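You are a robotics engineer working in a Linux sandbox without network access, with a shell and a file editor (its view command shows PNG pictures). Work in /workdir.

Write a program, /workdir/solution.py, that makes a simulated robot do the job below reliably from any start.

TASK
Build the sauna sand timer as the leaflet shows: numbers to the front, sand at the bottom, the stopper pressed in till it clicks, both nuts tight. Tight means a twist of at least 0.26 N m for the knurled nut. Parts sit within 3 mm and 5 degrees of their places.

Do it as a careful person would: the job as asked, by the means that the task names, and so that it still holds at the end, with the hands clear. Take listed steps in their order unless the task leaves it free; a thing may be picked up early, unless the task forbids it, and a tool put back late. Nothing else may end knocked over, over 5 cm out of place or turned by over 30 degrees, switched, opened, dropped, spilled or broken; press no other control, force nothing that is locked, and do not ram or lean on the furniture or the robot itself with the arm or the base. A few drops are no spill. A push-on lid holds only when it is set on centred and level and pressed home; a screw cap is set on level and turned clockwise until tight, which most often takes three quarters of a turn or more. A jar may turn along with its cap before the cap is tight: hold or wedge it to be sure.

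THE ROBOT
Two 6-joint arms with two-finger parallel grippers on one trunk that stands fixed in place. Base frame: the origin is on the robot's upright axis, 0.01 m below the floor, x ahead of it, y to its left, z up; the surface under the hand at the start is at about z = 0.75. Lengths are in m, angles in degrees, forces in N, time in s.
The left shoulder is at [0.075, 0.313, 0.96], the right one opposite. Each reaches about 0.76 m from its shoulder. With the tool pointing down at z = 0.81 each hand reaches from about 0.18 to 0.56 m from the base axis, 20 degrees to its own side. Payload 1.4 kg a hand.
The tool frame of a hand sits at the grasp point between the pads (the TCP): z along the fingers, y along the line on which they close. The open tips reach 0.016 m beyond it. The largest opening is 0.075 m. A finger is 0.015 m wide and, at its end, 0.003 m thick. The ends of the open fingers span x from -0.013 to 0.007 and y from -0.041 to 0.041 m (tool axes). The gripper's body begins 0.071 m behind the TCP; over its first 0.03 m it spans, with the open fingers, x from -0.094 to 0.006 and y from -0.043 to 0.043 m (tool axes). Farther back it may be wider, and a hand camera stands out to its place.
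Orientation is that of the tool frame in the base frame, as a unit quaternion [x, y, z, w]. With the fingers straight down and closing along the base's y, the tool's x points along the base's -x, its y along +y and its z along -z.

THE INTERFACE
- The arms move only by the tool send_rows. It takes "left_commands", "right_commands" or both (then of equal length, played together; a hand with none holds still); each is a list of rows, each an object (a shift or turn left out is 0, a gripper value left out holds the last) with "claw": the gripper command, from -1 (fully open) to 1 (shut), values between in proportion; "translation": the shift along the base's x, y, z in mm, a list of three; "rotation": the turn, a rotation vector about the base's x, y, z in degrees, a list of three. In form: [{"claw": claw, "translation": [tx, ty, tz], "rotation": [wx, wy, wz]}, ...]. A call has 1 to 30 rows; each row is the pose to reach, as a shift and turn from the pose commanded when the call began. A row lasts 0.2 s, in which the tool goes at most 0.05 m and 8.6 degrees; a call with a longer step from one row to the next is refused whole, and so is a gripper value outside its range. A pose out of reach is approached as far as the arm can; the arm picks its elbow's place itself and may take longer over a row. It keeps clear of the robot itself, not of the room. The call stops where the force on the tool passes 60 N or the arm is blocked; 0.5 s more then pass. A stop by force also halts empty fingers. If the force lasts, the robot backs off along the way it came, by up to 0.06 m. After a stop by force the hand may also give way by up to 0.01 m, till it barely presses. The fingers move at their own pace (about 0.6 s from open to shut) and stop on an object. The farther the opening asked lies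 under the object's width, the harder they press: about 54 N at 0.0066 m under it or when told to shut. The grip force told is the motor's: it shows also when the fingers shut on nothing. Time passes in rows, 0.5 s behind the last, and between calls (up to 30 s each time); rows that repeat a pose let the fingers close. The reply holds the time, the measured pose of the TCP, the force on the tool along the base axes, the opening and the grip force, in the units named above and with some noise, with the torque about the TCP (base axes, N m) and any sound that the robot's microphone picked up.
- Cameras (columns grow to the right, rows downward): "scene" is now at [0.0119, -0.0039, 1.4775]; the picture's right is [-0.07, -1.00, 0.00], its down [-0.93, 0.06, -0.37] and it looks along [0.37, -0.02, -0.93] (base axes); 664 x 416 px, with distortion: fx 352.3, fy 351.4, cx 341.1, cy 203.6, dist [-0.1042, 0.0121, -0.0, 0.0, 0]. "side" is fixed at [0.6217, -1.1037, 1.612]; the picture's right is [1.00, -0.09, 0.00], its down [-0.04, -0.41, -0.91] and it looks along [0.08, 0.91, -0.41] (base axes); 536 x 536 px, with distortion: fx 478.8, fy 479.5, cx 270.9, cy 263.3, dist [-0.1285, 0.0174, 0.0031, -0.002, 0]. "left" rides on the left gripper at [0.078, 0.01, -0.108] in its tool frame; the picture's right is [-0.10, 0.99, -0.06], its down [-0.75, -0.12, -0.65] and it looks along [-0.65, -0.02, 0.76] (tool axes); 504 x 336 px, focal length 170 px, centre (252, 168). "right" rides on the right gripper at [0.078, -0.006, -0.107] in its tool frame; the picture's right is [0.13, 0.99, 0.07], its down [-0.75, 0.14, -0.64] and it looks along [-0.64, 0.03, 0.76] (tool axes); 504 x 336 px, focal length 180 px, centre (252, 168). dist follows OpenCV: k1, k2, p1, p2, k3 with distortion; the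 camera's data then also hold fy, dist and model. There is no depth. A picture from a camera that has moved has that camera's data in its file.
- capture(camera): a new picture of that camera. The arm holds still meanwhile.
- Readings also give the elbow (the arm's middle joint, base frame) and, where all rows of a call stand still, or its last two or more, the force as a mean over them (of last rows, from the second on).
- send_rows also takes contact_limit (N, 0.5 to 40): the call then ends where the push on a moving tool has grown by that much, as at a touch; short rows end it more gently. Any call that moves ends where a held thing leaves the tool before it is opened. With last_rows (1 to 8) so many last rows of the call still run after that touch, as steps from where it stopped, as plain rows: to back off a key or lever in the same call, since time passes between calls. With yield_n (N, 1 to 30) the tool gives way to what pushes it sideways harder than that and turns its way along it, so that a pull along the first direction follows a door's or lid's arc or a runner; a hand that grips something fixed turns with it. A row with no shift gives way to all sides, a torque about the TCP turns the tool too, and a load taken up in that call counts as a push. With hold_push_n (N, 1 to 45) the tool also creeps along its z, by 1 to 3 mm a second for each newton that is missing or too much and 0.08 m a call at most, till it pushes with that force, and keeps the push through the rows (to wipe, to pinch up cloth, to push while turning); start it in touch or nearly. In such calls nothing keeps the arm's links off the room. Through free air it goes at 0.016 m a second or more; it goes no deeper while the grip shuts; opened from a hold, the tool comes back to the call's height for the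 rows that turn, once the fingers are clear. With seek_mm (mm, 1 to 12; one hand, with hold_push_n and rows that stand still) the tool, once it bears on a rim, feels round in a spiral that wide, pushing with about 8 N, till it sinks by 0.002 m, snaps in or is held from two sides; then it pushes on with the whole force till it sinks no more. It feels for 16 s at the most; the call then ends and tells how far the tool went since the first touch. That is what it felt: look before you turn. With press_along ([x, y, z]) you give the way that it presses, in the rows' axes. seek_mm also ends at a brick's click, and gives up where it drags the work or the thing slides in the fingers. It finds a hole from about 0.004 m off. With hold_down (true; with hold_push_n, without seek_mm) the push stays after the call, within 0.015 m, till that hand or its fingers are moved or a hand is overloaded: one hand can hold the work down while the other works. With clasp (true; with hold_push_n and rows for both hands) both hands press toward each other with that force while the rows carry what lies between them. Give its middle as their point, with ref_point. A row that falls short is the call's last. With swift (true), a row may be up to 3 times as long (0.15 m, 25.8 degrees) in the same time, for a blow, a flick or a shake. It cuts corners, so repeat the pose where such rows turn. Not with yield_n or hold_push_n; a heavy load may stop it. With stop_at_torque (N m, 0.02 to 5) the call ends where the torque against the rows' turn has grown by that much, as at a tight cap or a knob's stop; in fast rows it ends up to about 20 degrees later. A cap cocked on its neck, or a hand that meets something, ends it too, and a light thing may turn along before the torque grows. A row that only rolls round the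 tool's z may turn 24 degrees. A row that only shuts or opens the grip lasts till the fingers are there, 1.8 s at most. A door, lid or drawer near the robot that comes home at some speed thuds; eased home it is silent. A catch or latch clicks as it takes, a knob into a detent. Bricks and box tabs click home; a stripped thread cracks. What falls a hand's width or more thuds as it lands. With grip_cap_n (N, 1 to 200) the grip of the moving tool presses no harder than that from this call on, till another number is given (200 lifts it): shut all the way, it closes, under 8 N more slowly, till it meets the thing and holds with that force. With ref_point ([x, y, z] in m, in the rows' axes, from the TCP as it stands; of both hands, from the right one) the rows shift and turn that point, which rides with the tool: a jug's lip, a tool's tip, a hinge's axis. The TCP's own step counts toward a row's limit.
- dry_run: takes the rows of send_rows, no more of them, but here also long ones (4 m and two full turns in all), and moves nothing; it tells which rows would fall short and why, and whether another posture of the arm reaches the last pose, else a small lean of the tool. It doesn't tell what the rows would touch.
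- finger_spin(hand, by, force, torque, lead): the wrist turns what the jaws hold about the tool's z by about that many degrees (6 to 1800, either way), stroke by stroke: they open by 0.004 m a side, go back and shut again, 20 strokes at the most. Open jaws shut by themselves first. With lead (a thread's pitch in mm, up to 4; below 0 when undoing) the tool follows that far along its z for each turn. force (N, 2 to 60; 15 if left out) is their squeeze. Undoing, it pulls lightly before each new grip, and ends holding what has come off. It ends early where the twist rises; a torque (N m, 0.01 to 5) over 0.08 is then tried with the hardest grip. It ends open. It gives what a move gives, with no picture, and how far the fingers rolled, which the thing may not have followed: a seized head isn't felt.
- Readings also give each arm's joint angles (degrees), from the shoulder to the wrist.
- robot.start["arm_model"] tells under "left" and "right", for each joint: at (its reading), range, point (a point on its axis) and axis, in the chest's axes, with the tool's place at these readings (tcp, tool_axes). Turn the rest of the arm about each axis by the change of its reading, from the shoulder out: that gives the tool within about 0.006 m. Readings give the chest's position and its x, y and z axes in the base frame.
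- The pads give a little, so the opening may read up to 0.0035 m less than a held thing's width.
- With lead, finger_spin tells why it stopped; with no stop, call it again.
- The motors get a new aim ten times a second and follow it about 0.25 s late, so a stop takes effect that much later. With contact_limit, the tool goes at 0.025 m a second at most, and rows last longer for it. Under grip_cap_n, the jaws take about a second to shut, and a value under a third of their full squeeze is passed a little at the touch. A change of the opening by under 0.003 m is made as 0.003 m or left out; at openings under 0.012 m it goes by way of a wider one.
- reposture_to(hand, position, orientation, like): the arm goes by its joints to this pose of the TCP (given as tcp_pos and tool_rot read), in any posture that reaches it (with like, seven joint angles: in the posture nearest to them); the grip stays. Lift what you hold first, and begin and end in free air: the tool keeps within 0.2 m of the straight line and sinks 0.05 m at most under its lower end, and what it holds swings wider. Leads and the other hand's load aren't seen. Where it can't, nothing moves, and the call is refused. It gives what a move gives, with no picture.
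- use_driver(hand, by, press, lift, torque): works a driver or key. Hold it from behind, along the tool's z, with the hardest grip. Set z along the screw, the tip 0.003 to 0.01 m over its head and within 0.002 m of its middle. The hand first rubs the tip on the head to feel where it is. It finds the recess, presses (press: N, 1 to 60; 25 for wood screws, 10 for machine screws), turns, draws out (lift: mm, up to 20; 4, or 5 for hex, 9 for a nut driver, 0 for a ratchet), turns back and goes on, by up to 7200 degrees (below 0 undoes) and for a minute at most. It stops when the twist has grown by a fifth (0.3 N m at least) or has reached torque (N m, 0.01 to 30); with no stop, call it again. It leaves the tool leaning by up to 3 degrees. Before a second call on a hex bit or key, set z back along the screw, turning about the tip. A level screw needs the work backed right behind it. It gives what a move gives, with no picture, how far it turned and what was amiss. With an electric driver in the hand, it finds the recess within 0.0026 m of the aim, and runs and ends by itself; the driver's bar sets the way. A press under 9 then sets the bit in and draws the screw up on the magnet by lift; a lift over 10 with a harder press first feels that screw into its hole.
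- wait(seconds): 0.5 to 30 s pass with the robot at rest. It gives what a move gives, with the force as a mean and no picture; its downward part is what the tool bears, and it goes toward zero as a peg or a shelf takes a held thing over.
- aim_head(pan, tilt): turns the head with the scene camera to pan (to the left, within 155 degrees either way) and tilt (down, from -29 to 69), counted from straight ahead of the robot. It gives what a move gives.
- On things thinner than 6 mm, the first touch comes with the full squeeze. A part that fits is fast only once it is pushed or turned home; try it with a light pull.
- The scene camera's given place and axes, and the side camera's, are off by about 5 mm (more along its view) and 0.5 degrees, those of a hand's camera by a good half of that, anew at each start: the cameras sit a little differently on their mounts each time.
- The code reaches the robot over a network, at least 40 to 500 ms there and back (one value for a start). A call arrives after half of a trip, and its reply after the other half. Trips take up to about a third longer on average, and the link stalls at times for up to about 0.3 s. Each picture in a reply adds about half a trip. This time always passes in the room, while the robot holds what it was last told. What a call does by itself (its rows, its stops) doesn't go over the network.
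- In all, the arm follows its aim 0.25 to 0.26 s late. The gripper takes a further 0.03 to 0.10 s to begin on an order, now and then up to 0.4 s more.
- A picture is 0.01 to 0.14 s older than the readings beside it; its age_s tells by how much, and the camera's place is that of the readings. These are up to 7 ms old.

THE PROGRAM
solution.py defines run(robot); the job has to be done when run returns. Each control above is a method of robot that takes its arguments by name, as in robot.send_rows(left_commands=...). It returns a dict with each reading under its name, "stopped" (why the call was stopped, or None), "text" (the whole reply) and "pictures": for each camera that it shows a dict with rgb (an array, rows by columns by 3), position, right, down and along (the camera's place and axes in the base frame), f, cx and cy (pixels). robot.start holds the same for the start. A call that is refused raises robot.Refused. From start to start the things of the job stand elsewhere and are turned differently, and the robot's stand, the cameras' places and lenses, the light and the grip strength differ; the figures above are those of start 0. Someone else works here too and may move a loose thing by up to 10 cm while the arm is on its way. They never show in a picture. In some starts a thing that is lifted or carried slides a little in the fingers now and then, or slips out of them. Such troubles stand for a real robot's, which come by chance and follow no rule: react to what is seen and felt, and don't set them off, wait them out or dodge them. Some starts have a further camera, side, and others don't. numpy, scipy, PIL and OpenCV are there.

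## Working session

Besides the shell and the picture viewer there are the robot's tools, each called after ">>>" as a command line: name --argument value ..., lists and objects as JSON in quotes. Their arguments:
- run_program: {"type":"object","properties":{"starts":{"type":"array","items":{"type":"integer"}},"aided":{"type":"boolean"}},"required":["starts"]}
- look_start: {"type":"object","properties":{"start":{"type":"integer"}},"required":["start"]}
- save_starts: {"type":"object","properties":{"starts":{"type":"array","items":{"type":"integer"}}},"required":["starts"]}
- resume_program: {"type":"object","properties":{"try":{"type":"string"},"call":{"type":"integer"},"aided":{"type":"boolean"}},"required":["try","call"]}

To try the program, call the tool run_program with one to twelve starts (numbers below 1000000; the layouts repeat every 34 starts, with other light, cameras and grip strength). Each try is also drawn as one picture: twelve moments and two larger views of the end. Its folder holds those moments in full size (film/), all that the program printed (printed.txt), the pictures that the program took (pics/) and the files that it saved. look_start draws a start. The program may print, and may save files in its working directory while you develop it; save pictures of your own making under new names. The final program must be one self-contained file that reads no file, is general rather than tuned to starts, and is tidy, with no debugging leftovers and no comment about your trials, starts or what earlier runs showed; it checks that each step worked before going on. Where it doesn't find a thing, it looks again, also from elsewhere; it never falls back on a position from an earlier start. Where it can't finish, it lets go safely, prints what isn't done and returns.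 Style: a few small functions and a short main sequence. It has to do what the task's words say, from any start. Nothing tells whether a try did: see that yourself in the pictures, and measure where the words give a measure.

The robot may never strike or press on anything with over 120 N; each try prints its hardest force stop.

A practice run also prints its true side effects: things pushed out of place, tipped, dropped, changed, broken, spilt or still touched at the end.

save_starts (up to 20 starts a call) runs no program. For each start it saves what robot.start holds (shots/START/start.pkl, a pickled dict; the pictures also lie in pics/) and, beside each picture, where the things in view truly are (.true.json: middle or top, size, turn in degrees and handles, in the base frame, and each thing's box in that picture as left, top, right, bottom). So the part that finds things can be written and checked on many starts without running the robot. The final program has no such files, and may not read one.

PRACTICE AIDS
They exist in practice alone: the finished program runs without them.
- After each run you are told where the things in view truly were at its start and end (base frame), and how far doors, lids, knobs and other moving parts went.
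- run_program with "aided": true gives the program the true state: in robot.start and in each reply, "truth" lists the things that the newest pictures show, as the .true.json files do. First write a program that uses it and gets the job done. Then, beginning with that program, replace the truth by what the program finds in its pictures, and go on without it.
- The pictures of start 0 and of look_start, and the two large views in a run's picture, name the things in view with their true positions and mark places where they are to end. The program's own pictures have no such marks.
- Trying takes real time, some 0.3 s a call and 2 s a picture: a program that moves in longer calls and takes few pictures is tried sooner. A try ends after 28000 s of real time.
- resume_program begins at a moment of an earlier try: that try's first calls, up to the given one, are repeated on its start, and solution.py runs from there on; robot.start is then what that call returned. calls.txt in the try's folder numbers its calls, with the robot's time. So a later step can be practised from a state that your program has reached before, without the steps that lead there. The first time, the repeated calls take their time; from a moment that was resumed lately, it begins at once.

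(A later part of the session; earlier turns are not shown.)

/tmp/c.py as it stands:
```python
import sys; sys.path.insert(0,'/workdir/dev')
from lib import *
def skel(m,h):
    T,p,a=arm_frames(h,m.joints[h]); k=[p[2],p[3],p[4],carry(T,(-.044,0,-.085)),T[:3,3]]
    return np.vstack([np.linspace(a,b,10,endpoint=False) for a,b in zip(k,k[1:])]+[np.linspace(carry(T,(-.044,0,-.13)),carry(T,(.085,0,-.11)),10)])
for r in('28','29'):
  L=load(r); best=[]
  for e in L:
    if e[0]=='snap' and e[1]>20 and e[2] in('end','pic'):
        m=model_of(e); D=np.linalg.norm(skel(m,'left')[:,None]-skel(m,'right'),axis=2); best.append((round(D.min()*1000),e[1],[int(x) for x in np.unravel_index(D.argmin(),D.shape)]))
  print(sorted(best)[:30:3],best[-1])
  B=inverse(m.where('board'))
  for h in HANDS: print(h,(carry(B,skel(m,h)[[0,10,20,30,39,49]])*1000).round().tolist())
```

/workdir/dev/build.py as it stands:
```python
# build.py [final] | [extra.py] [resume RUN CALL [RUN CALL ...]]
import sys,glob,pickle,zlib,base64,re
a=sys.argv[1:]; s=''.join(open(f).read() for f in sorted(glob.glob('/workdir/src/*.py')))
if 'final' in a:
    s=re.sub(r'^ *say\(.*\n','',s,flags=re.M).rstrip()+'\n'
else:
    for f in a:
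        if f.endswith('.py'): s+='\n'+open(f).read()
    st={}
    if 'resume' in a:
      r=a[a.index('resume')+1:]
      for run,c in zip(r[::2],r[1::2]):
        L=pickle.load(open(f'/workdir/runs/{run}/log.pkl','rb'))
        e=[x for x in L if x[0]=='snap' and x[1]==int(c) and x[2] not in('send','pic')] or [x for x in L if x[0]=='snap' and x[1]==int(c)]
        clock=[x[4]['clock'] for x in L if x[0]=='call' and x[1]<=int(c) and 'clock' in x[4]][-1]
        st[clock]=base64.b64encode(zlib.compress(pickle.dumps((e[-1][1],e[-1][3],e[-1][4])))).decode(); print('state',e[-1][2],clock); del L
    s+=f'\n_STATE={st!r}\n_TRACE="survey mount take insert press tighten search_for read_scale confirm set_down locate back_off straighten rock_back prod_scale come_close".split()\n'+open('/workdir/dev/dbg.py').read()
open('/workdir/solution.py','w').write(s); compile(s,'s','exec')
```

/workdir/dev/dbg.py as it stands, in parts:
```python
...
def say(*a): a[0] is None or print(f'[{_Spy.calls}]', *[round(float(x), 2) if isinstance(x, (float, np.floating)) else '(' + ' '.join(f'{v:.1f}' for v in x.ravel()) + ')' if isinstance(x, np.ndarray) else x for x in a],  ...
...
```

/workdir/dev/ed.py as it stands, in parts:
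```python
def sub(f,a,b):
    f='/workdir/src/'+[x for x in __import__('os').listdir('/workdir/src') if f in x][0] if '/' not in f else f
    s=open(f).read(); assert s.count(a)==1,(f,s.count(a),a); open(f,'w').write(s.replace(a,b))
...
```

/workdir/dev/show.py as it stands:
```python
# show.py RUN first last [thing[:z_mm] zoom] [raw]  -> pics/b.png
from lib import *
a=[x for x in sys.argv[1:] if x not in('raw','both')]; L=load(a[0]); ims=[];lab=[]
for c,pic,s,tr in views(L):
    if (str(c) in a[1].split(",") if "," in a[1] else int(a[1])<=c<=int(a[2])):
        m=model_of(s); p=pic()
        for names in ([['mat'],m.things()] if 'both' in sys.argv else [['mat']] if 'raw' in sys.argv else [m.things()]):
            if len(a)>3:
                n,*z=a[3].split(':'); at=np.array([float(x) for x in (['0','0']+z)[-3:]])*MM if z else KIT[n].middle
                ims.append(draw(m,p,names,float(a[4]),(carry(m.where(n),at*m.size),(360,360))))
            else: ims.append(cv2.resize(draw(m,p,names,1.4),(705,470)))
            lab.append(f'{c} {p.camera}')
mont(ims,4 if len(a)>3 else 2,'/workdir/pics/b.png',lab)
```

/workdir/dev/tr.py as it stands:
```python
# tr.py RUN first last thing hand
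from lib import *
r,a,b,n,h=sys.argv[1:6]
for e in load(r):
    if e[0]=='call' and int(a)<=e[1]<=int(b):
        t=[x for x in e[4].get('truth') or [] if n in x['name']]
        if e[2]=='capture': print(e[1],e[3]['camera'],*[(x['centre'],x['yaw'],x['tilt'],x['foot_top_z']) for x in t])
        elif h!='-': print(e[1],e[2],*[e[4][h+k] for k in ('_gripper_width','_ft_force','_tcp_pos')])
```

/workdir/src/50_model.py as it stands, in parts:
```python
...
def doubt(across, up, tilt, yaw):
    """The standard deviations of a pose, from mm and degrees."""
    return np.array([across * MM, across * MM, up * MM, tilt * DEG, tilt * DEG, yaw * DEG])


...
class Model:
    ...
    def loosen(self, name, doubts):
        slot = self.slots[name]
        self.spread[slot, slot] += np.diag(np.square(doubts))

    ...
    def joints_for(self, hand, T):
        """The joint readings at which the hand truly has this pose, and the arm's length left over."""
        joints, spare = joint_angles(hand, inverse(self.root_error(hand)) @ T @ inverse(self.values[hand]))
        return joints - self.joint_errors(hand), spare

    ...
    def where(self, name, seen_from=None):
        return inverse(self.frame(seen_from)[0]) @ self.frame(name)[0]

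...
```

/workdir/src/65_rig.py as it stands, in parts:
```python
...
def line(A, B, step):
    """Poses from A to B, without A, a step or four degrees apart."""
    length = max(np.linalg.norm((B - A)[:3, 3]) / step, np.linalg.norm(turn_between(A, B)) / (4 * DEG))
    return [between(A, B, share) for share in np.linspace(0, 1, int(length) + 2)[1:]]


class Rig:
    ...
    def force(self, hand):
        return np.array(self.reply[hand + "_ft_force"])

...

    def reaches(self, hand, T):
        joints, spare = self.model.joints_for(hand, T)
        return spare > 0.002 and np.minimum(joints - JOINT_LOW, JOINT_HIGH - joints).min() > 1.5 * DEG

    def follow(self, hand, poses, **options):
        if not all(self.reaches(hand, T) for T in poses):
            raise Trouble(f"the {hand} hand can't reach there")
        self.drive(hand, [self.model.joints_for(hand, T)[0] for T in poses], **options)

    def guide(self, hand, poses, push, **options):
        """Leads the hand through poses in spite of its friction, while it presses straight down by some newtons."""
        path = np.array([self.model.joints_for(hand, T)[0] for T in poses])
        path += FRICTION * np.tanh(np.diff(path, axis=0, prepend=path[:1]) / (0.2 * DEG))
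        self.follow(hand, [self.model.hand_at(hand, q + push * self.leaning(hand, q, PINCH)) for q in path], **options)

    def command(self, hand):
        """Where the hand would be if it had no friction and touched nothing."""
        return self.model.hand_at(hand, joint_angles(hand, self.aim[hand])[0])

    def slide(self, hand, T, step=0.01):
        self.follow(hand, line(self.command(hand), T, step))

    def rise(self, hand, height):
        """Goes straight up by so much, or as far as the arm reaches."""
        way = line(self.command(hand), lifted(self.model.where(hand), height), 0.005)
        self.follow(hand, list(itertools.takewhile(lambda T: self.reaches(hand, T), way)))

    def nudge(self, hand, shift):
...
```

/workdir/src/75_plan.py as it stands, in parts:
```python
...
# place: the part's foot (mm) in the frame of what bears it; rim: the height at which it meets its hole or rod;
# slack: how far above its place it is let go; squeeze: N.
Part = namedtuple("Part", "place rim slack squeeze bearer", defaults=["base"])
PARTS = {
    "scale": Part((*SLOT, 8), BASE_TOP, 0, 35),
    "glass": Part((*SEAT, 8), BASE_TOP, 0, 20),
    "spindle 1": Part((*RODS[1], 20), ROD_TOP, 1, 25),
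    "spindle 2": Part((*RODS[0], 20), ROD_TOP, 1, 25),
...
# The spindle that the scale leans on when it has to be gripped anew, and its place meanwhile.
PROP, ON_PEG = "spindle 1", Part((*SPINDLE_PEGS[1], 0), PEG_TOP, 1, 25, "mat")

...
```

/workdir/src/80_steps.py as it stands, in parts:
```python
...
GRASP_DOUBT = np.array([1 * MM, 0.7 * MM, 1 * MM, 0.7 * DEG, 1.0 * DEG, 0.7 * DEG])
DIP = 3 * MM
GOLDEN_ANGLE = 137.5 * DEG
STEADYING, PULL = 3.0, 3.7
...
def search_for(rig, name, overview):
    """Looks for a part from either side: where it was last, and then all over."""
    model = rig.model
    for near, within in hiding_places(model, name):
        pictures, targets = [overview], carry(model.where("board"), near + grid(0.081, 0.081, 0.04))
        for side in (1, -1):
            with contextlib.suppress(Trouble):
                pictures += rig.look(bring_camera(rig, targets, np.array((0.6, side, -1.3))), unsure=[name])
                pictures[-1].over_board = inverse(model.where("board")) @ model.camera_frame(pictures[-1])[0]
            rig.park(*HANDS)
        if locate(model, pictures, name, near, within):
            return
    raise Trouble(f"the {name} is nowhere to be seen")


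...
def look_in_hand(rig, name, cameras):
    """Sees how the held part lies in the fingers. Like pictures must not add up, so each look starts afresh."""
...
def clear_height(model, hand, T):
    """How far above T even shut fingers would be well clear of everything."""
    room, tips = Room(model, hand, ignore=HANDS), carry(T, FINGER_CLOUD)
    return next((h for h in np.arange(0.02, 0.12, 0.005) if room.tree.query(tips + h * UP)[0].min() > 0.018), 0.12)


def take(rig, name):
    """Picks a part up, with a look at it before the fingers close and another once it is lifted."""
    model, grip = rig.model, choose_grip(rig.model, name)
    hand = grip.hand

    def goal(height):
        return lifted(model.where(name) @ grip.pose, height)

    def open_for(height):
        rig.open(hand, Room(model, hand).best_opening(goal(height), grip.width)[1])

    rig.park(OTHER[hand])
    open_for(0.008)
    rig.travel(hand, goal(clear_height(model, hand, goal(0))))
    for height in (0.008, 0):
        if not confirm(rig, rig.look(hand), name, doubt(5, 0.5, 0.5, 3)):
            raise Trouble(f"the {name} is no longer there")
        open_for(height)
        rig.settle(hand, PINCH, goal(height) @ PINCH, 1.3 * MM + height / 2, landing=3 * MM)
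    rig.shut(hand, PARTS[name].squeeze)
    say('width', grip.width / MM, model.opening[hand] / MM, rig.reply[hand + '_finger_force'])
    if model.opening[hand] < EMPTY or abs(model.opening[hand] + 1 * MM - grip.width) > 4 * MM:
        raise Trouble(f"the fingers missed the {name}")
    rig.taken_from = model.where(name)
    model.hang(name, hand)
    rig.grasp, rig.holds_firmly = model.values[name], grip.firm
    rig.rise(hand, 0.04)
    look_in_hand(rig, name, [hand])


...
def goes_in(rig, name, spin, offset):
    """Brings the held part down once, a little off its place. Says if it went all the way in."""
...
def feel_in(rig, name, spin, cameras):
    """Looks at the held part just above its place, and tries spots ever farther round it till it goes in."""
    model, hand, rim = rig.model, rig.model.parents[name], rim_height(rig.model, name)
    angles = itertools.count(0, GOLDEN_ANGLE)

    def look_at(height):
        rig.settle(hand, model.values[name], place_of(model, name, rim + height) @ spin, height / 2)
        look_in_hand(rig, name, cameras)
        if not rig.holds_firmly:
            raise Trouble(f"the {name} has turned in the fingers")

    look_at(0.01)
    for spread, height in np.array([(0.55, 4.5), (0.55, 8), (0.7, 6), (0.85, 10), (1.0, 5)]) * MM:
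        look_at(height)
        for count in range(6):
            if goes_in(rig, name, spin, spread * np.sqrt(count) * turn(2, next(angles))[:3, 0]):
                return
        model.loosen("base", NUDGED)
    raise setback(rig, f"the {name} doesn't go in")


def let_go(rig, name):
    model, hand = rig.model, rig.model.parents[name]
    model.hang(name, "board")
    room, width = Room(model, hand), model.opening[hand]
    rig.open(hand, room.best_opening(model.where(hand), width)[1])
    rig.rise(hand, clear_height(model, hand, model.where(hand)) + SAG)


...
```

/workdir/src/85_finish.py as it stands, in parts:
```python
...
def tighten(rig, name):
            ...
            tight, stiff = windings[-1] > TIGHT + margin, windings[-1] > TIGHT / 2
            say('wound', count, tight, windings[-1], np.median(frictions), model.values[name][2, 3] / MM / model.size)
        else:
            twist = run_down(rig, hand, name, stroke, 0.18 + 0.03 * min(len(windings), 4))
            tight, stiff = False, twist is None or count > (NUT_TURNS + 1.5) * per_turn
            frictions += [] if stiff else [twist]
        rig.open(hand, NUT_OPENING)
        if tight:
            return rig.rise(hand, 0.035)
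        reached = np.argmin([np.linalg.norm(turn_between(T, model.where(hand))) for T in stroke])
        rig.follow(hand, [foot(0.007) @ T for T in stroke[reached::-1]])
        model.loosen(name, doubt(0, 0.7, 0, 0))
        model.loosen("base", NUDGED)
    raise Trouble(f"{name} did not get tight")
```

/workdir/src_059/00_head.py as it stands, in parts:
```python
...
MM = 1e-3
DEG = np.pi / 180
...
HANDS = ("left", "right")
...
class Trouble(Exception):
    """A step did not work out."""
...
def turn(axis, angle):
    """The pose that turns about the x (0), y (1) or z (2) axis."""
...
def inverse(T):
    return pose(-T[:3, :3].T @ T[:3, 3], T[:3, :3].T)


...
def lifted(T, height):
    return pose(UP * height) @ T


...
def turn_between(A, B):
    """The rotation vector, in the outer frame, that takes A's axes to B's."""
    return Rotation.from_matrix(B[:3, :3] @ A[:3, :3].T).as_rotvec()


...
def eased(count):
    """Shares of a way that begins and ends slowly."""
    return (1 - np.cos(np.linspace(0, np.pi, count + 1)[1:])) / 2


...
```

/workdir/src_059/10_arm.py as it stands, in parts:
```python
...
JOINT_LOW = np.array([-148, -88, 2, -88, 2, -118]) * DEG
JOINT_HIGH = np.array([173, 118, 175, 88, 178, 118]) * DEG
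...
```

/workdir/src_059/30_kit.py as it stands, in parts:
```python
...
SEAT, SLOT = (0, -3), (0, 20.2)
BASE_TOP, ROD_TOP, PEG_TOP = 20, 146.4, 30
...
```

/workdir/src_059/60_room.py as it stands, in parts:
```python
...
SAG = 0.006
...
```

```bash
cd /workdir; cp -r src src_062; cd dev; cat ed.py; cat > /tmp/e63.py <<'E'
from ed import *
sub('rig','''    def reaches(self, hand, T):
        joints, spare = self.model.joints_for(hand, T)
        return spare > 0.002 and np.minimum(joints - JOINT_LOW, JOINT_HIGH - joints).min() > 1.5 * DEG
''','''    def reaches(self, hand, T, margin=1.5):
        """Whether a pose leaves the arm so many millimetres of its length and so many degrees in each joint."""
        joints, spare = self.model.joints_for(hand, T)
        return spare > margin * MM and np.minimum(joints - JOINT_LOW, JOINT_HIGH - joints).min() > margin * DEG
''')
sub('rig','''        """Goes straight up by so much, or as far as the arm reaches."""
        way = line(self.command(hand), lifted(self.model.where(hand), height), 0.005)
        self.follow(hand, list(itertools.takewhile(lambda T: self.reaches(hand, T), way)))
''','''        """Goes straight up by so much, or as far as the arm reaches. Gives how far short of that it was held."""
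        start = self.model.where(hand)
        way = (lifted(start, height * share) for share in eased(3 + int(height / 0.006)))
        way = [start, *itertools.takewhile(lambda T: self.reaches(hand, T, 2.5), way)]
        self.guide(hand, way, 0)
        return (way[-1] - self.model.where(hand))[2, 3]
''')
sub('steps','''    rig.rise(hand, 0.04)
    look_in_hand(rig, name, [hand])
''','''    if rig.rise(hand, LIFT) > LIFT / 3:
        rig.slide(hand, rig.taken_from @ inverse(rig.grasp), 5 * MM)
        let_go(rig, name)
        raise Trouble(f"the {name} sticks")
    say('lifted', (model.where(name) - rig.taken_from)[:3, 3] / MM, turn_between(rig.taken_from, model.where(name)) / DEG, rig.force(hand))
    look_in_hand(rig, name, [hand])
''')
sub('steps','DIP = 3 * MM\n','LIFT, DIP = 40 * MM, 3 * MM\n')
sub('steps','''    for spread, height in np.array([(0.55, 4.5), (0.55, 8), (0.7, 6), (0.85, 10), (1.0, 5)]) * MM:
        look_at(height)
        for count in range(6):
            if goes_in(rig, name, spin, spread * np.sqrt(count) * turn(2, next(angles))[:3, 0]):
''','''    for spread, height in ((1, 4.5), (1, 8), (1.25, 6), (1.5, 10), (1.8, 5)):
        look_at(height * MM)
        for distance in spread * model.parts[name].play * MM * np.sqrt(range(6)):
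            if goes_in(rig, name, spin, distance * turn(2, next(angles))[:3, 0]):
''')
sub('plan','''# slack: how far above its place it is let go; squeeze: N.
Part = namedtuple("Part", "place rim slack squeeze bearer", defaults=["base"])
PARTS = {
    "scale": Part((*SLOT, 8), BASE_TOP, 0, 35),
    "glass": Part((*SEAT, 8), BASE_TOP, 0, 20),
''','''# slack: how far above its place it is let go; squeeze: N; play: how far off it may be and still go in.
Part = namedtuple("Part", "place rim slack squeeze play bearer", defaults=[0.8, "base"])
PARTS = {
    "scale": Part((*SLOT, 8), BASE_TOP, 0, 35, 0.55),
    "glass": Part((*SEAT, 8), BASE_TOP, 0, 20, 0.55),
''')
sub('plan','PEG_TOP, 1, 25, "mat")','PEG_TOP, 1, 25, bearer="mat")')
sub('run','''    model = rig.model
    for hand in set(HANDS) - rig.parked:
''','''    model = rig.model
    if "board" in model.values:
        model.loosen("board", doubt(2, 0, 0, 0.3))
    for hand in set(HANDS) - rig.parked:
''')
sub('run','            rig.rise(hand, 0.04)\n','            rig.rise(hand, 0.03)\n')
sub('finish','return rig.rise(hand, 0.035)','rig.rise(hand, 0.03)\n            return')
sub('steps','rig.rise(hand, clear_height(model, hand, model.where(hand)) + SAG)','rig.rise(hand, clear_height(model, hand, model.where(hand)))')
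E
PYTHONPATH=. python /tmp/e63.py; grep -n "rise(" ../src/*.py; cat c.py
```

```text
def sub(f,a,b):
    f='/workdir/src/'+[x for x in __import__('os').listdir('/workdir/src') if f in x][0] if '/' not in f else f
    s=open(f).read(); assert s.count(a)==1,(f,s.count(a),a); open(f,'w').write(s.replace(a,b))
def redef(f,start,end,new):
    "replaces from the text `start` up to (not including) the text `end`"
    f='/workdir/src/'+[x for x in __import__('os').listdir('/workdir/src') if f in x][0]
    s=open(f).read(); assert s.count(start)==1,(f,s.count(start),start); i=s.index(start); j=s.index(end,i+1) if end else len(s); open(f,'w').write(s[:i]+new+s[j:])
../src/65_rig.py:131:    def rise(self, hand, height):
../src/80_steps.py:166:    if rig.rise(hand, LIFT) > LIFT / 3:
../src/80_steps.py:285:    rig.rise(hand, clear_height(model, hand, model.where(hand)))
../src/85_finish.py:120:            rig.rise(hand, 0.03)
../src/90_run.py:22:            rig.rise(hand, 0.03)
MINUTES = 75; TROUBLES = 6
```

```bash
cd /workdir/dev; echo "MINUTES = 150; TROUBLES = 8" > c.py; python build.py c.py
```

```text
(no output)
```

>>> run_program --starts '[204,212,214,215,221,222,224,225]' --aided true

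```text
start 204: the program ran to its end; ended at 574 s after 308 calls; force stops 0; side effects: timer scale is still touched; picture: runs/063_start204/film.png
truly, at the start (base frame, m): minute scale middle [0.516, 0.399, 0.817], turned 96.0 degrees; sand glass middle [0.527, 0.29, 0.822], turned -26.0 degrees; spindle middle [0.371, 0.391, 0.812], turned -75.0 degrees; spindle middle [0.39, 0.297, 0.812], turned -106.0 degrees; timer crossbar middle [0.554, -0.121, 0.777], turned -58.0 degrees; timer washer middle [0.48, -0.145, 0.772], turned -99.0 degrees; timer washer middle [0.486, -0.215, 0.772], turned 71.0 degrees; rubber stopper middle [0.446, -0.071, 0.773], turned -52.0 degrees; knurled nut middle [0.393, -0.165, 0.771], turned 88.0 degrees; knurled nut middle [0.426, -0.201, 0.771], turned -58.0 degrees; timer base middle [0.489, 0.096, 0.835], turned -84.0 degrees; sand timer kit board middle [0.456, 0.093, 0.771], turned -84.0 degrees; timer leaflet middle [0.747, 0.159, 0.882], turned -82.0 degrees
truly, at the end (base frame, m): minute scale middle [0.512, 0.387, 0.861], turned 98.0 degrees; sand glass middle [0.527, 0.29, 0.822], turned -26.0 degrees; spindle middle [0.371, 0.391, 0.812], turned -75.0 degrees; spindle middle [0.39, 0.297, 0.812], turned -106.0 degrees; timer crossbar middle [0.554, -0.121, 0.777], turned -58.0 degrees; timer washer middle [0.48, -0.145, 0.772], turned -99.0 degrees; timer washer middle [0.486, -0.215, 0.772], turned 71.0 degrees; rubber stopper middle [0.446, -0.071, 0.773], turned -52.0 degrees; knurled nut middle [0.394, -0.165, 0.771], turned 88.0 degrees; knurled nut middle [0.426, -0.201, 0.771], turned -58.0 degrees; timer base middle [0.489, 0.096, 0.835], turned -84.0 degrees; sand timer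 kit board middle [0.457, 0.093, 0.771], turned -84.0 degrees; timer leaflet middle [0.747, 0.159, 0.882], turned -82.0 degrees
Scale: the scale doesn't go in.
Scale: the scale doesn't go in.
Scale: the left hand is held back.
Scale: the left hand is held back.
Scale: the left hand is held back.
Scale: the left hand is held back.
Scale: the left hand is held back.
Scale: the left hand is held back.
Stopped: too much went wrong with the scale. Not done: scale, glass, spindle 1, spindle 2, crossbar, stopper, washer 1, washer 2, nut 1, nut 2
.get('TROUBLES', 2): raise RuntimeError('cap')
                                                                                                             ^^^^^^^^^^^^^^^^^^^^^^^^^
RuntimeError: cap

start 212: the program ran to its end; ended at 507 s after 241 calls; force stops 0; side effects: timer scale is still touched; picture: runs/063_start212/film.png
truly, at the start (base frame, m): minute scale middle [0.53, 0.314, 0.809], turned 88.0 degrees; sand glass middle [0.526, 0.209, 0.814], turned -85.0 degrees; spindle middle [0.371, 0.3, 0.805], turned 34.0 degrees; spindle middle [0.401, 0.192, 0.805], turned -75.0 degrees; timer crossbar middle [0.506, -0.207, 0.771], turned 107.0 degrees; timer washer middle [0.428, -0.199, 0.767], turned 97.0 degrees; timer washer middle [0.427, -0.266, 0.767], turned 113.0 degrees; rubber stopper middle [0.406, -0.086, 0.768], turned -97.0 degrees; knurled nut middle [0.367, -0.179, 0.765], turned 13.0 degrees; knurled nut middle [0.327, -0.246, 0.765], turned -67.0 degrees; sand timer kit board middle [0.435, 0.03, 0.765], turned -92.0 degrees; timer base middle [0.466, 0.029, 0.827], turned -92.0 degrees
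truly, at the end (base frame, m): minute scale middle [0.524, 0.307, 0.843], turned 90.0 degrees; sand glass middle [0.526, 0.209, 0.814], turned -85.0 degrees; spindle middle [0.371, 0.3, 0.805], turned 34.0 degrees; spindle middle [0.401, 0.192, 0.805], turned -75.0 degrees; timer crossbar middle [0.505, -0.207, 0.771], turned 107.0 degrees; timer washer middle [0.428, -0.199, 0.767], turned 97.0 degrees; timer washer middle [0.427, -0.266, 0.767], turned 113.0 degrees; rubber stopper middle [0.406, -0.086, 0.768], turned -97.0 degrees; knurled nut middle [0.367, -0.179, 0.765], turned 13.0 degrees; knurled nut middle [0.327, -0.246, 0.765], turned -67.0 degrees; timer leaflet middle [0.741, 0.139, 0.878], turned -101.0 degrees; timer base middle [0.467, 0.028, 0.827], turned -92.0 degrees; sand timer kit board middle [0.435, 0.03, 0.765], turned -92.0 degrees
Scale: the scale doesn't go in.
Scale: the scale doesn't go in.
Scale: the left hand is held back.
Scale: the left hand is held back.
Scale: the left hand is held back.
Scale: the left hand is held back.
Scale: the left hand is held back.
Scale: the left hand is held back.
Stopped: too much went wrong with the scale. Not done: scale, glass, spindle 1, spindle 2, crossbar, stopper, washer 1, washer 2, nut 1, nut 2
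.get('TROUBLES', 2): raise RuntimeError('cap')
                                                                                                             ^^^^^^^^^^^^^^^^^^^^^^^^^
RuntimeError: cap

start 214: the program ran to its end; ended at 1647 s after 804 calls; force stops 0; side effects: none; picture: runs/063_start214/film.png
truly, at the start (base frame, m): minute scale middle [0.573, 0.303, 0.808], turned 86.0 degrees; sand glass middle [0.564, 0.196, 0.813], turned 68.0 degrees; spindle middle [0.425, 0.277, 0.803], turned -21.0 degrees; spindle middle [0.423, 0.228, 0.803], turned -151.0 degrees; timer crossbar middle [0.539, -0.246, 0.769], turned 122.0 degrees; timer washer middle [0.446, -0.215, 0.764], turned -73.0 degrees; timer washer middle [0.441, -0.285, 0.764], turned 71.0 degrees; rubber stopper middle [0.396, -0.142, 0.766], turned 118.0 degrees; knurled nut middle [0.346, -0.204, 0.763], turned -3.0 degrees; knurled nut middle [0.35, -0.27, 0.763], turned 121.0 degrees
truly, at the end (base frame, m): minute scale middle [0.515, 0.013, 0.814], turned -95.0 degrees; sand glass middle [0.493, 0.015, 0.819], turned 63.0 degrees; spindle middle [0.497, 0.069, 0.823], turned -58.0 degrees; spindle middle [0.488, -0.04, 0.823], turned -172.0 degrees; timer crossbar middle [0.492, 0.015, 0.878], turned -95.0 degrees; timer washer middle [0.497, 0.069, 0.887], turned -58.0 degrees; timer washer middle [0.488, -0.04, 0.887], turned 87.0 degrees; rubber stopper middle [0.492, 0.015, 0.889], turned 133.0 degrees; knurled nut middle [0.488, -0.04, 0.898], turned -51.0 degrees; knurled nut middle [0.497, 0.069, 0.898], turned 54.0 degrees
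Nut 1: stopped in row 8 (right hand): the held thing left the tool; the commanded pose is now the measured one.
The sand timer is built.

start 215: the program ran to its end; ended at 1594 s after 778 calls; force stops 0; side effects: none; picture: runs/063_start215/film.png
truly, at the start (base frame, m): minute scale middle [0.536, 0.281, 0.81], turned 87.0 degrees; sand glass middle [0.53, 0.176, 0.815], turned -151.0 degrees; spindle middle [0.387, 0.28, 0.805], turned 169.0 degrees; spindle middle [0.419, 0.166, 0.805], turned 9.0 degrees; timer crossbar middle [0.502, -0.228, 0.771], turned -105.0 degrees; timer washer middle [0.422, -0.23, 0.767], turned -121.0 degrees; timer washer middle [0.417, -0.298, 0.767], turned 95.0 degrees; rubber stopper middle [0.375, -0.151, 0.768], turned -167.0 degrees; knurled nut middle [0.339, -0.238, 0.766], turned -57.0 degrees; knurled nut middle [0.343, -0.309, 0.766], turned -68.0 degrees; timer base middle [0.465, -0.003, 0.827], turned -93.0 degrees; sand timer kit board middle [0.433, -0.001, 0.766], turned -93.0 degrees
truly, at the end (base frame, m): minute scale middle [0.484, -0.004, 0.816], turned -94.0 degrees; sand glass middle [0.462, -0.003, 0.82], turned -132.0 degrees; spindle middle [0.466, 0.051, 0.824], turned 137.0 degrees; spindle middle [0.459, -0.056, 0.824], turned -11.0 degrees; timer crossbar middle [0.462, -0.003, 0.879], turned -94.0 degrees; timer washer middle [0.465, 0.051, 0.887], turned -93.0 degrees; timer washer middle [0.459, -0.056, 0.887], turned 130.0 degrees; rubber stopper middle [0.462, -0.003, 0.889], turned -155.0 degrees; knurled nut middle [0.459, -0.056, 0.898], turned 29.0 degrees; knurled nut middle [0.466, 0.051, 0.898], turned 45.0 degrees
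The sand timer is built.

start 221: the program ran to its end; ended at 1871 s after 839 calls; force stops 0; side effects: none; picture: runs/063_start221/film.png
truly, at the start (base frame, m): minute scale middle [0.654, 0.212, 0.794], turned 76.0 degrees; sand glass middle [0.628, 0.113, 0.799], turned 76.0 degrees; spindle middle [0.524, 0.252, 0.79], turned -174.0 degrees; spindle middle [0.487, 0.151, 0.79], turned -74.0 degrees; timer crossbar middle [0.539, -0.271, 0.757], turned 109.0 degrees; timer washer middle [0.45, -0.255, 0.753], turned -97.0 degrees; timer washer middle [0.434, -0.317, 0.753], turned 82.0 degrees; rubber stopper middle [0.422, -0.123, 0.754], turned 171.0 degrees; knurled nut middle [0.396, -0.234, 0.751], turned 96.0 degrees; knurled nut middle [0.338, -0.281, 0.751], turned 10.0 degrees
truly, at the end (base frame, m): minute scale middle [0.551, -0.05, 0.8], turned -104.0 degrees; sand glass middle [0.532, -0.045, 0.804], turned 69.0 degrees; spindle middle [0.545, 0.005, 0.808], turned 159.0 degrees; spindle middle [0.518, -0.095, 0.808], turned -102.0 degrees; timer crossbar middle [0.531, -0.045, 0.861], turned 75.0 degrees; timer washer middle [0.545, 0.005, 0.87], turned -60.0 degrees; timer washer middle [0.519, -0.096, 0.87], turned 104.0 degrees; rubber stopper middle [0.531, -0.045, 0.871], turned 174.0 degrees; knurled nut middle [0.518, -0.096, 0.88], turned 118.0 degrees; knurled nut middle [0.544, 0.005, 0.88], turned 100.0 degrees
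Nut 1: the nut 1 sticks.
The sand timer is built.

start 222: the program ran to its end; ended at 1751 s after 867 calls; force stops 0; side effects: none; picture: runs/063_start222/film.png
truly, at the start (base frame, m): minute scale middle [0.558, 0.274, 0.803], turned 89.0 degrees; sand glass middle [0.535, 0.189, 0.81], turned -129.0 degrees; spindle middle [0.402, 0.316, 0.8], turned 43.0 degrees; spindle middle [0.383, 0.198, 0.8], turned 46.0 degrees; timer crossbar middle [0.526, -0.243, 0.767], turned 105.0 degrees; timer washer middle [0.433, -0.213, 0.763], turned 105.0 degrees; timer washer middle [0.431, -0.278, 0.763], turned 83.0 degrees; rubber stopper middle [0.386, -0.069, 0.764], turned 158.0 degrees; knurled nut middle [0.367, -0.188, 0.762], turned 0.0 degrees; knurled nut middle [0.331, -0.283, 0.762], turned -178.0 degrees; sand timer kit board middle [0.443, 0.013, 0.762], turned -92.0 degrees; timer base middle [0.474, 0.012, 0.822], turned -92.0 degrees
truly, at the end (base frame, m): minute scale middle [0.492, 0.011, 0.811], turned -93.0 degrees; sand glass middle [0.471, 0.012, 0.815], turned -117.0 degrees; spindle middle [0.474, 0.065, 0.819], turned -7.0 degrees; spindle middle [0.468, -0.041, 0.819], turned 33.0 degrees; timer crossbar middle [0.471, 0.012, 0.873], turned -93.0 degrees; timer washer middle [0.474, 0.065, 0.882], turned 132.0 degrees; timer washer middle [0.469, -0.041, 0.882], turned 120.0 degrees; rubber stopper middle [0.471, 0.012, 0.883], turned -158.0 degrees; knurled nut middle [0.469, -0.041, 0.892], turned 156.0 degrees; knurled nut middle [0.474, 0.065, 0.892], turned -7.0 degrees
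Nut 1: the nut 1 is no longer there.
The sand timer is built.

start 224: the program ran to its end; ended at 2009 s after 917 calls; force stops 0; side effects: none; picture: runs/063_start224/film.png
truly, at the start (base frame, m): minute scale middle [0.521, 0.353, 0.809], turned 88.0 degrees; sand glass middle [0.517, 0.245, 0.813], turned 139.0 degrees; spindle middle [0.37, 0.34, 0.804], turned -134.0 degrees; spindle middle [0.367, 0.225, 0.804], turned -123.0 degrees; timer crossbar middle [0.507, -0.206, 0.769], turned -60.0 degrees; timer washer middle [0.418, -0.177, 0.764], turned 97.0 degrees; timer washer middle [0.415, -0.247, 0.764], turned 103.0 degrees; rubber stopper middle [0.407, -0.052, 0.766], turned 106.0 degrees; knurled nut middle [0.362, -0.17, 0.763], turned -152.0 degrees; knurled nut middle [0.337, -0.22, 0.763], turned 33.0 degrees; sand timer kit board middle [0.423, 0.06, 0.763], turned -92.0 degrees; timer base middle [0.456, 0.059, 0.826], turned -92.0 degrees
truly, at the end (base frame, m): minute scale middle [0.476, 0.058, 0.814], turned -92.0 degrees; sand glass middle [0.454, 0.059, 0.819], turned 128.0 degrees; spindle middle [0.455, 0.114, 0.823], turned -174.0 degrees; spindle middle [0.451, 0.004, 0.823], turned -148.0 degrees; timer crossbar middle [0.452, 0.058, 0.879], turned 88.0 degrees; timer washer middle [0.455, 0.114, 0.888], turned -160.0 degrees; timer washer middle [0.451, 0.003, 0.888], turned 114.0 degrees; rubber stopper middle [0.452, 0.058, 0.89], turned 109.0 degrees; knurled nut middle [0.451, 0.003, 0.9], turned 173.0 degrees; knurled nut middle [0.455, 0.114, 0.9], turned -13.0 degrees
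Scale: the scale is not in its place.
Crossbar: stopped in row 9 (right hand): the held thing left the tool; the commanded pose is now the measured one.
Nut 1: the nut 1 sticks.
The sand timer is built.

start 225: the program ran to its end; ended at 1999 s after 868 calls; force stops 0; side effects: none; picture: runs/063_start225/film.png
truly, at the start (base frame, m): minute scale middle [0.612, 0.297, 0.801], turned 78.0 degrees; sand glass middle [0.589, 0.19, 0.806], turned -37.0 degrees; spindle middle [0.473, 0.338, 0.796], turned -160.0 degrees; spindle middle [0.437, 0.216, 0.796], turned -76.0 degrees; timer crossbar middle [0.494, -0.262, 0.761], turned 89.0 degrees; timer washer middle [0.415, -0.211, 0.756], turned 78.0 degrees; timer washer middle [0.399, -0.279, 0.756], turned -119.0 degrees; rubber stopper middle [0.361, -0.111, 0.757], turned 132.0 degrees; knurled nut middle [0.375, -0.155, 0.755], turned -170.0 degrees; knurled nut middle [0.339, -0.21, 0.755], turned 104.0 degrees; timer base middle [0.495, 0.016, 0.819], turned -102.0 degrees; sand timer kit board middle [0.463, 0.023, 0.755], turned -102.0 degrees
truly, at the end (base frame, m): minute scale middle [0.515, 0.012, 0.807], turned -102.0 degrees; sand glass middle [0.491, 0.016, 0.812], turned -55.0 degrees; spindle middle [0.504, 0.071, 0.816], turned 174.0 degrees; spindle middle [0.481, -0.038, 0.816], turned -109.0 degrees; timer crossbar middle [0.492, 0.017, 0.872], turned 78.0 degrees; timer washer middle [0.503, 0.071, 0.881], turned 75.0 degrees; timer washer middle [0.481, -0.038, 0.881], turned -93.0 degrees; rubber stopper middle [0.492, 0.017, 0.883], turned 148.0 degrees; knurled nut middle [0.481, -0.038, 0.893], turned 24.0 degrees; knurled nut middle [0.504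, 0.071, 0.893], turned -34.0 degrees
Scale: the scale can't be seen in its slot.
The sand timer is built.
```

```bash
cd /workdir/runs; for s in 214 215 221 222 224 225; do grep -E "min$|cpu" 063_start$s/log.txt | tail -2 | tr '\n' ' '; ls -l --time-style=full-iso 063_start$s/log.txt | awk '{print $7}'; done; sed -n 22,110p 063_start204/log.txt | cut -c1-150
```

```text
[797] > straighten scale 33.3 min [804] cpu 112 07:09:57.067250284
[743] > straighten scale 32.0 min [778] cpu 111 07:09:34.830548269
[784] > straighten scale 35.5 min [839] cpu 111 07:14:37.604031246
[831] > straighten scale 36.8 min [867] cpu 115 07:15:01.103074582
[912] > straighten scale 42.4 min [917] cpu 149 07:19:44.012058249
[862] > straighten scale 43.6 min [868] cpu 102 07:21:00.906469100
[16] > mount scale 0.5 min
[20] > read_scale
[20] > come_close scale
[23] > confirm scale
[23] sight scale 0.36 0.61 8.23 17.78
[23] SHIFTED scale (12.6 -2.7 0.1) (-0.8 -5.7 -0.6)
[23] < confirm scale True
[23] marks [11] 0
[23] > take scale
[23] grip scale left 0.54 0.54 4.97 58.0
[28] > confirm scale
[28] sight scale 0.49 0.49 38.1 38.15
[28] < confirm scale True
[29]    settle (0.4 -0.2 -0.3) 0.0 0.2 (-0.0 0.0 -0.1 0.2 0.1 -0.0)
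[31] > confirm scale
[31] sight scale 0.57 0.68 48.62 52.09
[31] < confirm scale True
[32]    settle (-0.4 1.1 -1.7) 0.0 1.4 (0.0 0.1 -0.5 0.5 -0.0 -0.1)
[33]    settle (1.1 -0.1 1.9) 0.0 0.9 (0.1 0.1 -0.2 0.4 0.1 0.0)
[34]    settle (0.3 -0.9 -0.7) 0.0 1.1 (0.0 0.1 -0.3 0.5 0.2 0.0)
[35] width 4.97 4.4 33.1
[36] lifted (-3.5 -0.2 32.3) (-0.1 1.0 0.1) (-0.4 0.1 -1.0)
[38] held (0.8 -3.7 -0.8) (1.7 0.3 -0.5) at (-283.0 35.5 24.9)
[38] sight scale 0.46 0.47 33.14 26.18
[38] sight scale 0.46 0.47 33.14 29.15
[38] spin 0.93
[38] > insert scale
[41] view 3.04
[44]    settle (0.7 -0.6 -0.5) 0.0 -0.4 (0.0 0.1 -0.4 0.5 0.1 -0.2)
[47] held (4.6 -2.5 -1.5) (0.1 2.9 -2.7) at (-7.4 2.3 18.9)
[47] sight scale 0.42 0.62 55.81 66.3
[47] sight scale 0.42 0.55 55.81 62.47
[48]    settle (-0.7 1.0 -0.5) 0.0 0.7 (0.0 0.3 -0.6 0.7 -0.0 -0.2)
[51] held (7.0 -1.3 -2.2) (-0.1 4.3 -1.0) at (-3.5 0.6 14.7)
[51] sight scale 0.53 0.61 71.59 66.06
[51] sight scale 0.53 0.46 71.59 49.36
[52] tap (0.0 0.0 0.0) (0.6 0.2 0.4) (-0.1 0.1 -0.2) (-0.3 0.4 0.6)
[53]    lower (0.3 0.2 6.6) 8.39 (-0.2 0.8 1.1)
[54]    lower (0.4 0.1 5.2) 13.59 (-0.6 0.8 5.5)
[55] tap (-0.4 0.4 0.0) (-0.5 0.8 -1.4) (0.1 0.2 -0.1) (0.1 0.6 -0.7)
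[56]    lower (-0.3 0.7 6.6) 8.66 (0.4 -0.1 0.9)
[57]    lower (-0.2 0.5 5.6) 10.66 (0.6 0.8 4.3)
[58] tap (0.1 -0.8 0.0) (-0.4 -0.6 -1.4) (0.0 0.3 -0.1) (0.8 0.8 0.9)
[59]    lower (-0.2 -0.6 5.9) 8.07 (0.7 -0.3 1.5)
[60]    lower (-0.1 -0.7 5.7) 10.86 (0.6 1.0 4.5)
[61] tap (0.6 0.8 0.0) (1.9 0.7 1.7) (-0.2 -0.2 -0.1) (-0.7 -0.2 3.5)
[62]    lower (2.0 0.7 10.5) 12.61 (0.0 0.8 3.1)
[63] tap (-1.1 -0.2 0.0) (-0.7 -0.4 -0.2) (0.2 0.1 -0.1) (0.2 0.0 1.1)
[64]    lower (-0.6 -0.4 6.1) 8.16 (0.0 0.5 0.3)
[65]    lower (-0.2 -0.4 5.7) 13.84 (-0.2 1.5 6.1)
[66] tap (1.0 -0.7 0.0) (1.2 0.4 1.9) (0.1 0.3 0.2) (0.3 1.4 1.7)
[67]    lower (1.5 0.1 10.7) 12.78 (-0.4 1.4 5.3)
[68]    settle (-0.9 0.4 -2.2) 0.0 0.7 (0.1 0.0 -0.6 0.5 0.1 -0.1)
[71] held (10.3 -0.4 -3.7) (-0.4 5.9 0.0) at (-5.0 0.2 15.9)
[71] sight scale 0.52 0.64 71.09 69.19
[71] sight scale 0.52 0.63 71.09 67.72
[72] tap (-0.0 0.0 0.0) (0.4 -0.8 0.5) (-0.1 -0.0 -0.0) (0.4 0.0 1.2)
[73]    lower (0.4 -0.8 7.0) 7.59 (0.6 0.0 -0.1)
[74]    lower (0.6 -0.8 4.4) 11.88 (0.0 0.5 4.3)
[74] STUCK 4.37 (0.0 0.5 4.3)
[76]    lower (2.0 -1.3 9.7) 2.4 (-1.7 -0.7 -0.7)
[77]    lower (3.4 -1.8 9.8) 5.4 (-0.7 0.2 0.4)
[78]    lower (5.6 -2.2 9.6) 8.11 (-0.1 0.7 1.8)
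[79]    lower (5.6 -2.2 9.5) 11.01 (0.8 -0.5 3.9)
[80] tap (-0.3 -0.5 0.0) (0.4 -0.2 0.6) (0.2 0.1 0.0) (0.2 0.4 -0.9)
[81]    lower (0.9 -0.3 5.4) 6.18 (-1.4 0.8 0.5)
[82]    lower (1.8 -0.7 4.7) 10.88 (-0.3 0.5 4.1)
[82] STUCK 4.69 (-0.3 0.5 4.1)
[84]    lower (4.4 -1.7 12.1) 4.49 (1.6 0.3 0.4)
[85]    lower (3.2 -1.3 10.0) 5.38 (-0.4 0.3 0.6)
[86]    lower (4.1 -1.6 9.4) 13.78 (0.8 0.4 5.4)
[87] tap (0.7 0.3 0.0) (1.4 0.5 1.1) (0.3 -0.2 0.1) (0.2 0.2 0.2)
[88]    lower (1.2 0.1 6.4) 7.25 (0.7 0.7 0.3)
[89]    lower (1.4 0.1 4.5) 11.74 (-0.2 1.5 4.4)
[89] STUCK 4.54 (-0.2 1.5 4.4)
[91]    lower (1.4 0.2 9.5) 2.16 (-0.9 0.1 0.4)
[92]    lower (3.1 -0.3 9.7) 5.27 (-1.1 1.0 0.5)
[93]    lower (2.0 0.1 8.0) 6.56 (0.4 -0.3 1.0)
[94]    lower (1.9 -0.2 5.4) 6.97 (-0.3 0.1 0.8)
[95]    lower (2.1 -0.4 4.4) 11.36 (-0.6 1.4 3.6)
[95] STUCK 4.42 (-0.6 1.4 3.6)
[97]    lower (0.9 -0.0 5.0) -2.47 (1.4 -0.3 2.5)
[98] tap (-0.9 0.4 0.0) (-0.5 0.2 1.1) (0.1 -0.2 0.0) (1.1 0.7 1.3)
[99]    lower (-0.4 0.2 9.8) 10.67 (0.9 0.7 3.0)
[100] tap (0.5 -1.0 0.0) (1.5 -1.2 3.4) (-0.1 -0.1 0.0) (-0.5 0.3 0.7)
[101]    lower (0.6 -0.9 8.2) 9.0 (-0.5 0.5 0.3)
[102]    lower (1.2 -1.2 4.4) 13.4 (0.5 2.0 6.1)
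[102] STUCK 4.36 (0.5 2.0 6.1)
[104]    lower (2.9 -1.5 11.3) 3.89 (-1.4 0.5 -0.5)
```

```bash
cd /workdir/dev; export OMP_NUM_THREADS=1 OPENBLAS_NUM_THREADS=1; python show.py 063_start204 "23,28,31,38,46,47,50,51,70,71," 0 scale 2.2; python tr.py 063_start204 20 72 "scale" -
```

```text
20 scene ([0.516, 0.399, 0.817], 96.0, 0, [0.764, 0.869])
23 left ([0.516, 0.399, 0.817], 96.0, 0, [0.764, 0.869])
28 left ([0.516, 0.399, 0.817], 96.0, 0, [0.764, 0.869])
31 left ([0.516, 0.399, 0.817], 96.0, 0, [0.764, 0.869])
38 left ([0.514, 0.399, 0.848], 95.0, 1, [0.795, 0.901])
46 left ([0.511, 0.094, 0.845], -84.0, 6, [0.789, 0.9])
47 right ([0.511, 0.094, 0.845], -84.0, 6, [0.789, 0.9])
50 left ([0.509, 0.09, 0.842], -87.0, 8, [0.786, 0.898])
51 right ([0.509, 0.09, 0.842], -87.0, 8, [0.786, 0.898])
70 left ([0.509, 0.089, 0.844], -85.0, 10, [0.788, 0.9])
71 right ([0.509, 0.089, 0.844], -85.0, 10, [0.788, 0.9])
```

View /workdir/pics/b.png

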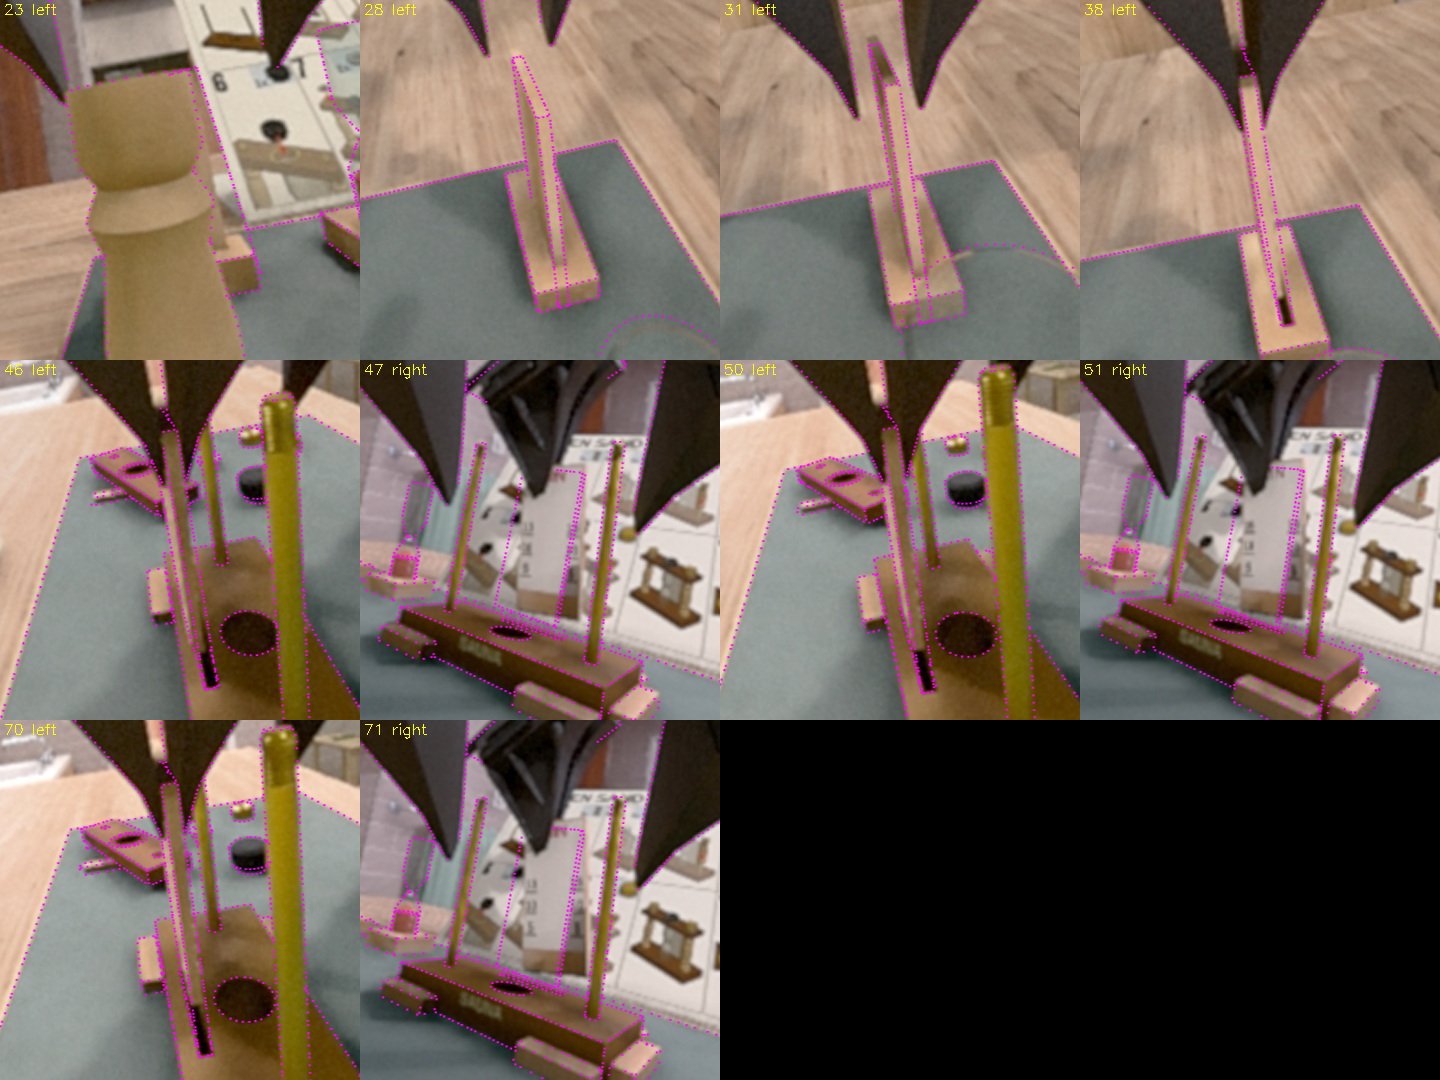

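```bash
cd /workdir/dev; export OMP_NUM_THREADS=1 OPENBLAS_NUM_THREADS=1; sed -n 22,400p ../runs/063_start212/log.txt | grep -v -E "lower|settle" | head -48 | cut -c1-150;  python tr.py 063_start212 20 72 "scale" -
```

```text
[16] > mount scale 0.5 min
[20] > read_scale
[20] > come_close scale
[23] > confirm scale
[23] sight scale 0.64 0.72 59.31 67.99
[23] < confirm scale True
[23] marks [34] 0
[23] > take scale
[23] grip scale left 0.81 0.81 4.69 66.0
[29] > confirm scale
[29] sight scale 0.48 0.56 24.32 26.26
[29] < confirm scale True
[32] > confirm scale
[32] sight scale 0.49 0.7 28.51 34.07
[32] < confirm scale True
[35] width 4.69 4.0 35.6
[36] lifted (-4.3 0.1 31.9) (0.1 0.9 0.0) (0.2 -0.4 -0.5)
[38] held (-0.8 -1.1 -0.7) (1.5 -0.2 2.1) at (-281.6 32.7 24.5)
[38] sight scale 0.58 0.63 27.19 27.25
[38] sight scale 0.58 0.37 27.19 12.65
[38] spin 0.96
[38] > insert scale
[41] view 1.9
[46] held (-0.5 -1.1 -0.6) (1.5 -0.2 2.8) at (-7.4 0.2 20.7)
[46] sight scale 0.62 0.55 54.54 49.49
[46] sight scale 0.62 0.55 54.54 49.43
[50] held (-1.0 -1.5 -0.0) (1.5 -0.4 2.0) at (0.4 -0.3 16.4)
[50] sight scale 0.67 0.67 58.62 58.49
[50] sight scale 0.67 0.67 58.62 58.42
[51] tap (0.0 0.0 0.0) (1.8 -0.7 2.5) (-0.5 -0.4 -0.0) (1.0 0.6 4.4)
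[52] tap (-0.4 0.4 0.0) (0.8 -0.1 2.3) (-0.2 -0.3 0.0) (1.3 -0.3 3.3)
[53] tap (0.1 -0.8 0.0) (1.2 -1.2 2.3) (-0.2 -0.2 0.2) (1.4 -0.2 4.1)
[54] tap (0.6 0.8 0.0) (1.1 0.8 2.2) (0.0 -0.1 0.2) (-0.2 -0.6 3.6)
[55] tap (-1.1 -0.2 0.0) (0.3 0.1 2.5) (-0.3 -0.1 0.1) (0.6 0.3 3.3)
[56] tap (1.0 -0.7 0.0) (2.7 -0.6 2.8) (-0.0 -0.2 0.2) (0.6 -0.5 3.7)
[61] held (-1.2 -1.5 0.1) (1.2 -0.4 1.4) at (-1.0 -1.1 17.1)
[61] sight scale 0.65 0.68 58.65 59.29
[61] sight scale 0.65 0.67 58.65 59.71
[62] tap (-0.0 0.0 0.0) (1.2 -0.5 2.6) (-0.1 -0.2 0.1) (-0.4 -0.3 -0.4)
[64] tap (-0.3 -0.5 0.0) (0.1 -0.4 3.1) (-0.0 -0.1 -0.1) (0.5 1.7 0.3)
[67] tap (0.7 0.3 0.0) (1.0 -1.3 3.0) (-0.1 -0.1 -0.0) (0.8 0.3 0.9)
[70] tap (-0.9 0.4 0.0) (-0.1 0.3 2.5) (0.0 -0.2 -0.0) (1.6 0.0 3.6)
[71] tap (0.5 -1.0 0.0) (1.1 -1.5 3.2) (-0.1 -0.3 -0.0) (0.5 -0.2 0.3)
[73] tap (0.4 1.2 0.0) (0.7 0.0 2.8) (-0.2 -0.2 -0.0) (0.7 -0.8 1.3)
[78] held (-1.0 -1.7 0.8) (1.5 -0.1 1.7) at (-0.9 -0.5 18.1)
[78] sight scale 0.68 0.68 59.62 59.29
[78] sight scale 0.68 0.68 59.62 59.49
[79] tap (-0.0 -0.0 0.0) (1.3 -1.3 3.0) (-0.1 -0.1 0.1) (0.3 0.1 0.4)
20 scene ([0.53, 0.314, 0.809], 88.0, 1, [0.759, 0.86])
23 left ([0.53, 0.314, 0.809], 88.0, 1, [0.759, 0.86])
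29 left ([0.53, 0.314, 0.809], 88.0, 1, [0.759, 0.86])
32 left ([0.53, 0.314, 0.809], 88.0, 1, [0.759, 0.86])
38 left ([0.525, 0.314, 0.84], 88.0, 0, [0.79, 0.891])
45 left ([0.488, 0.035, 0.836], -88.0, 1, [0.785, 0.887])
46 right ([0.488, 0.035, 0.836], -88.0, 1, [0.785, 0.887])
49 left ([0.487, 0.029, 0.832], -88.0, 0, [0.782, 0.883])
50 right ([0.487, 0.029, 0.832], -88.0, 0, [0.782, 0.883])
60 left ([0.487, 0.03, 0.833], -89.0, 1, [0.782, 0.884])
61 right ([0.487, 0.03, 0.833], -89.0, 1, [0.782, 0.884])
```

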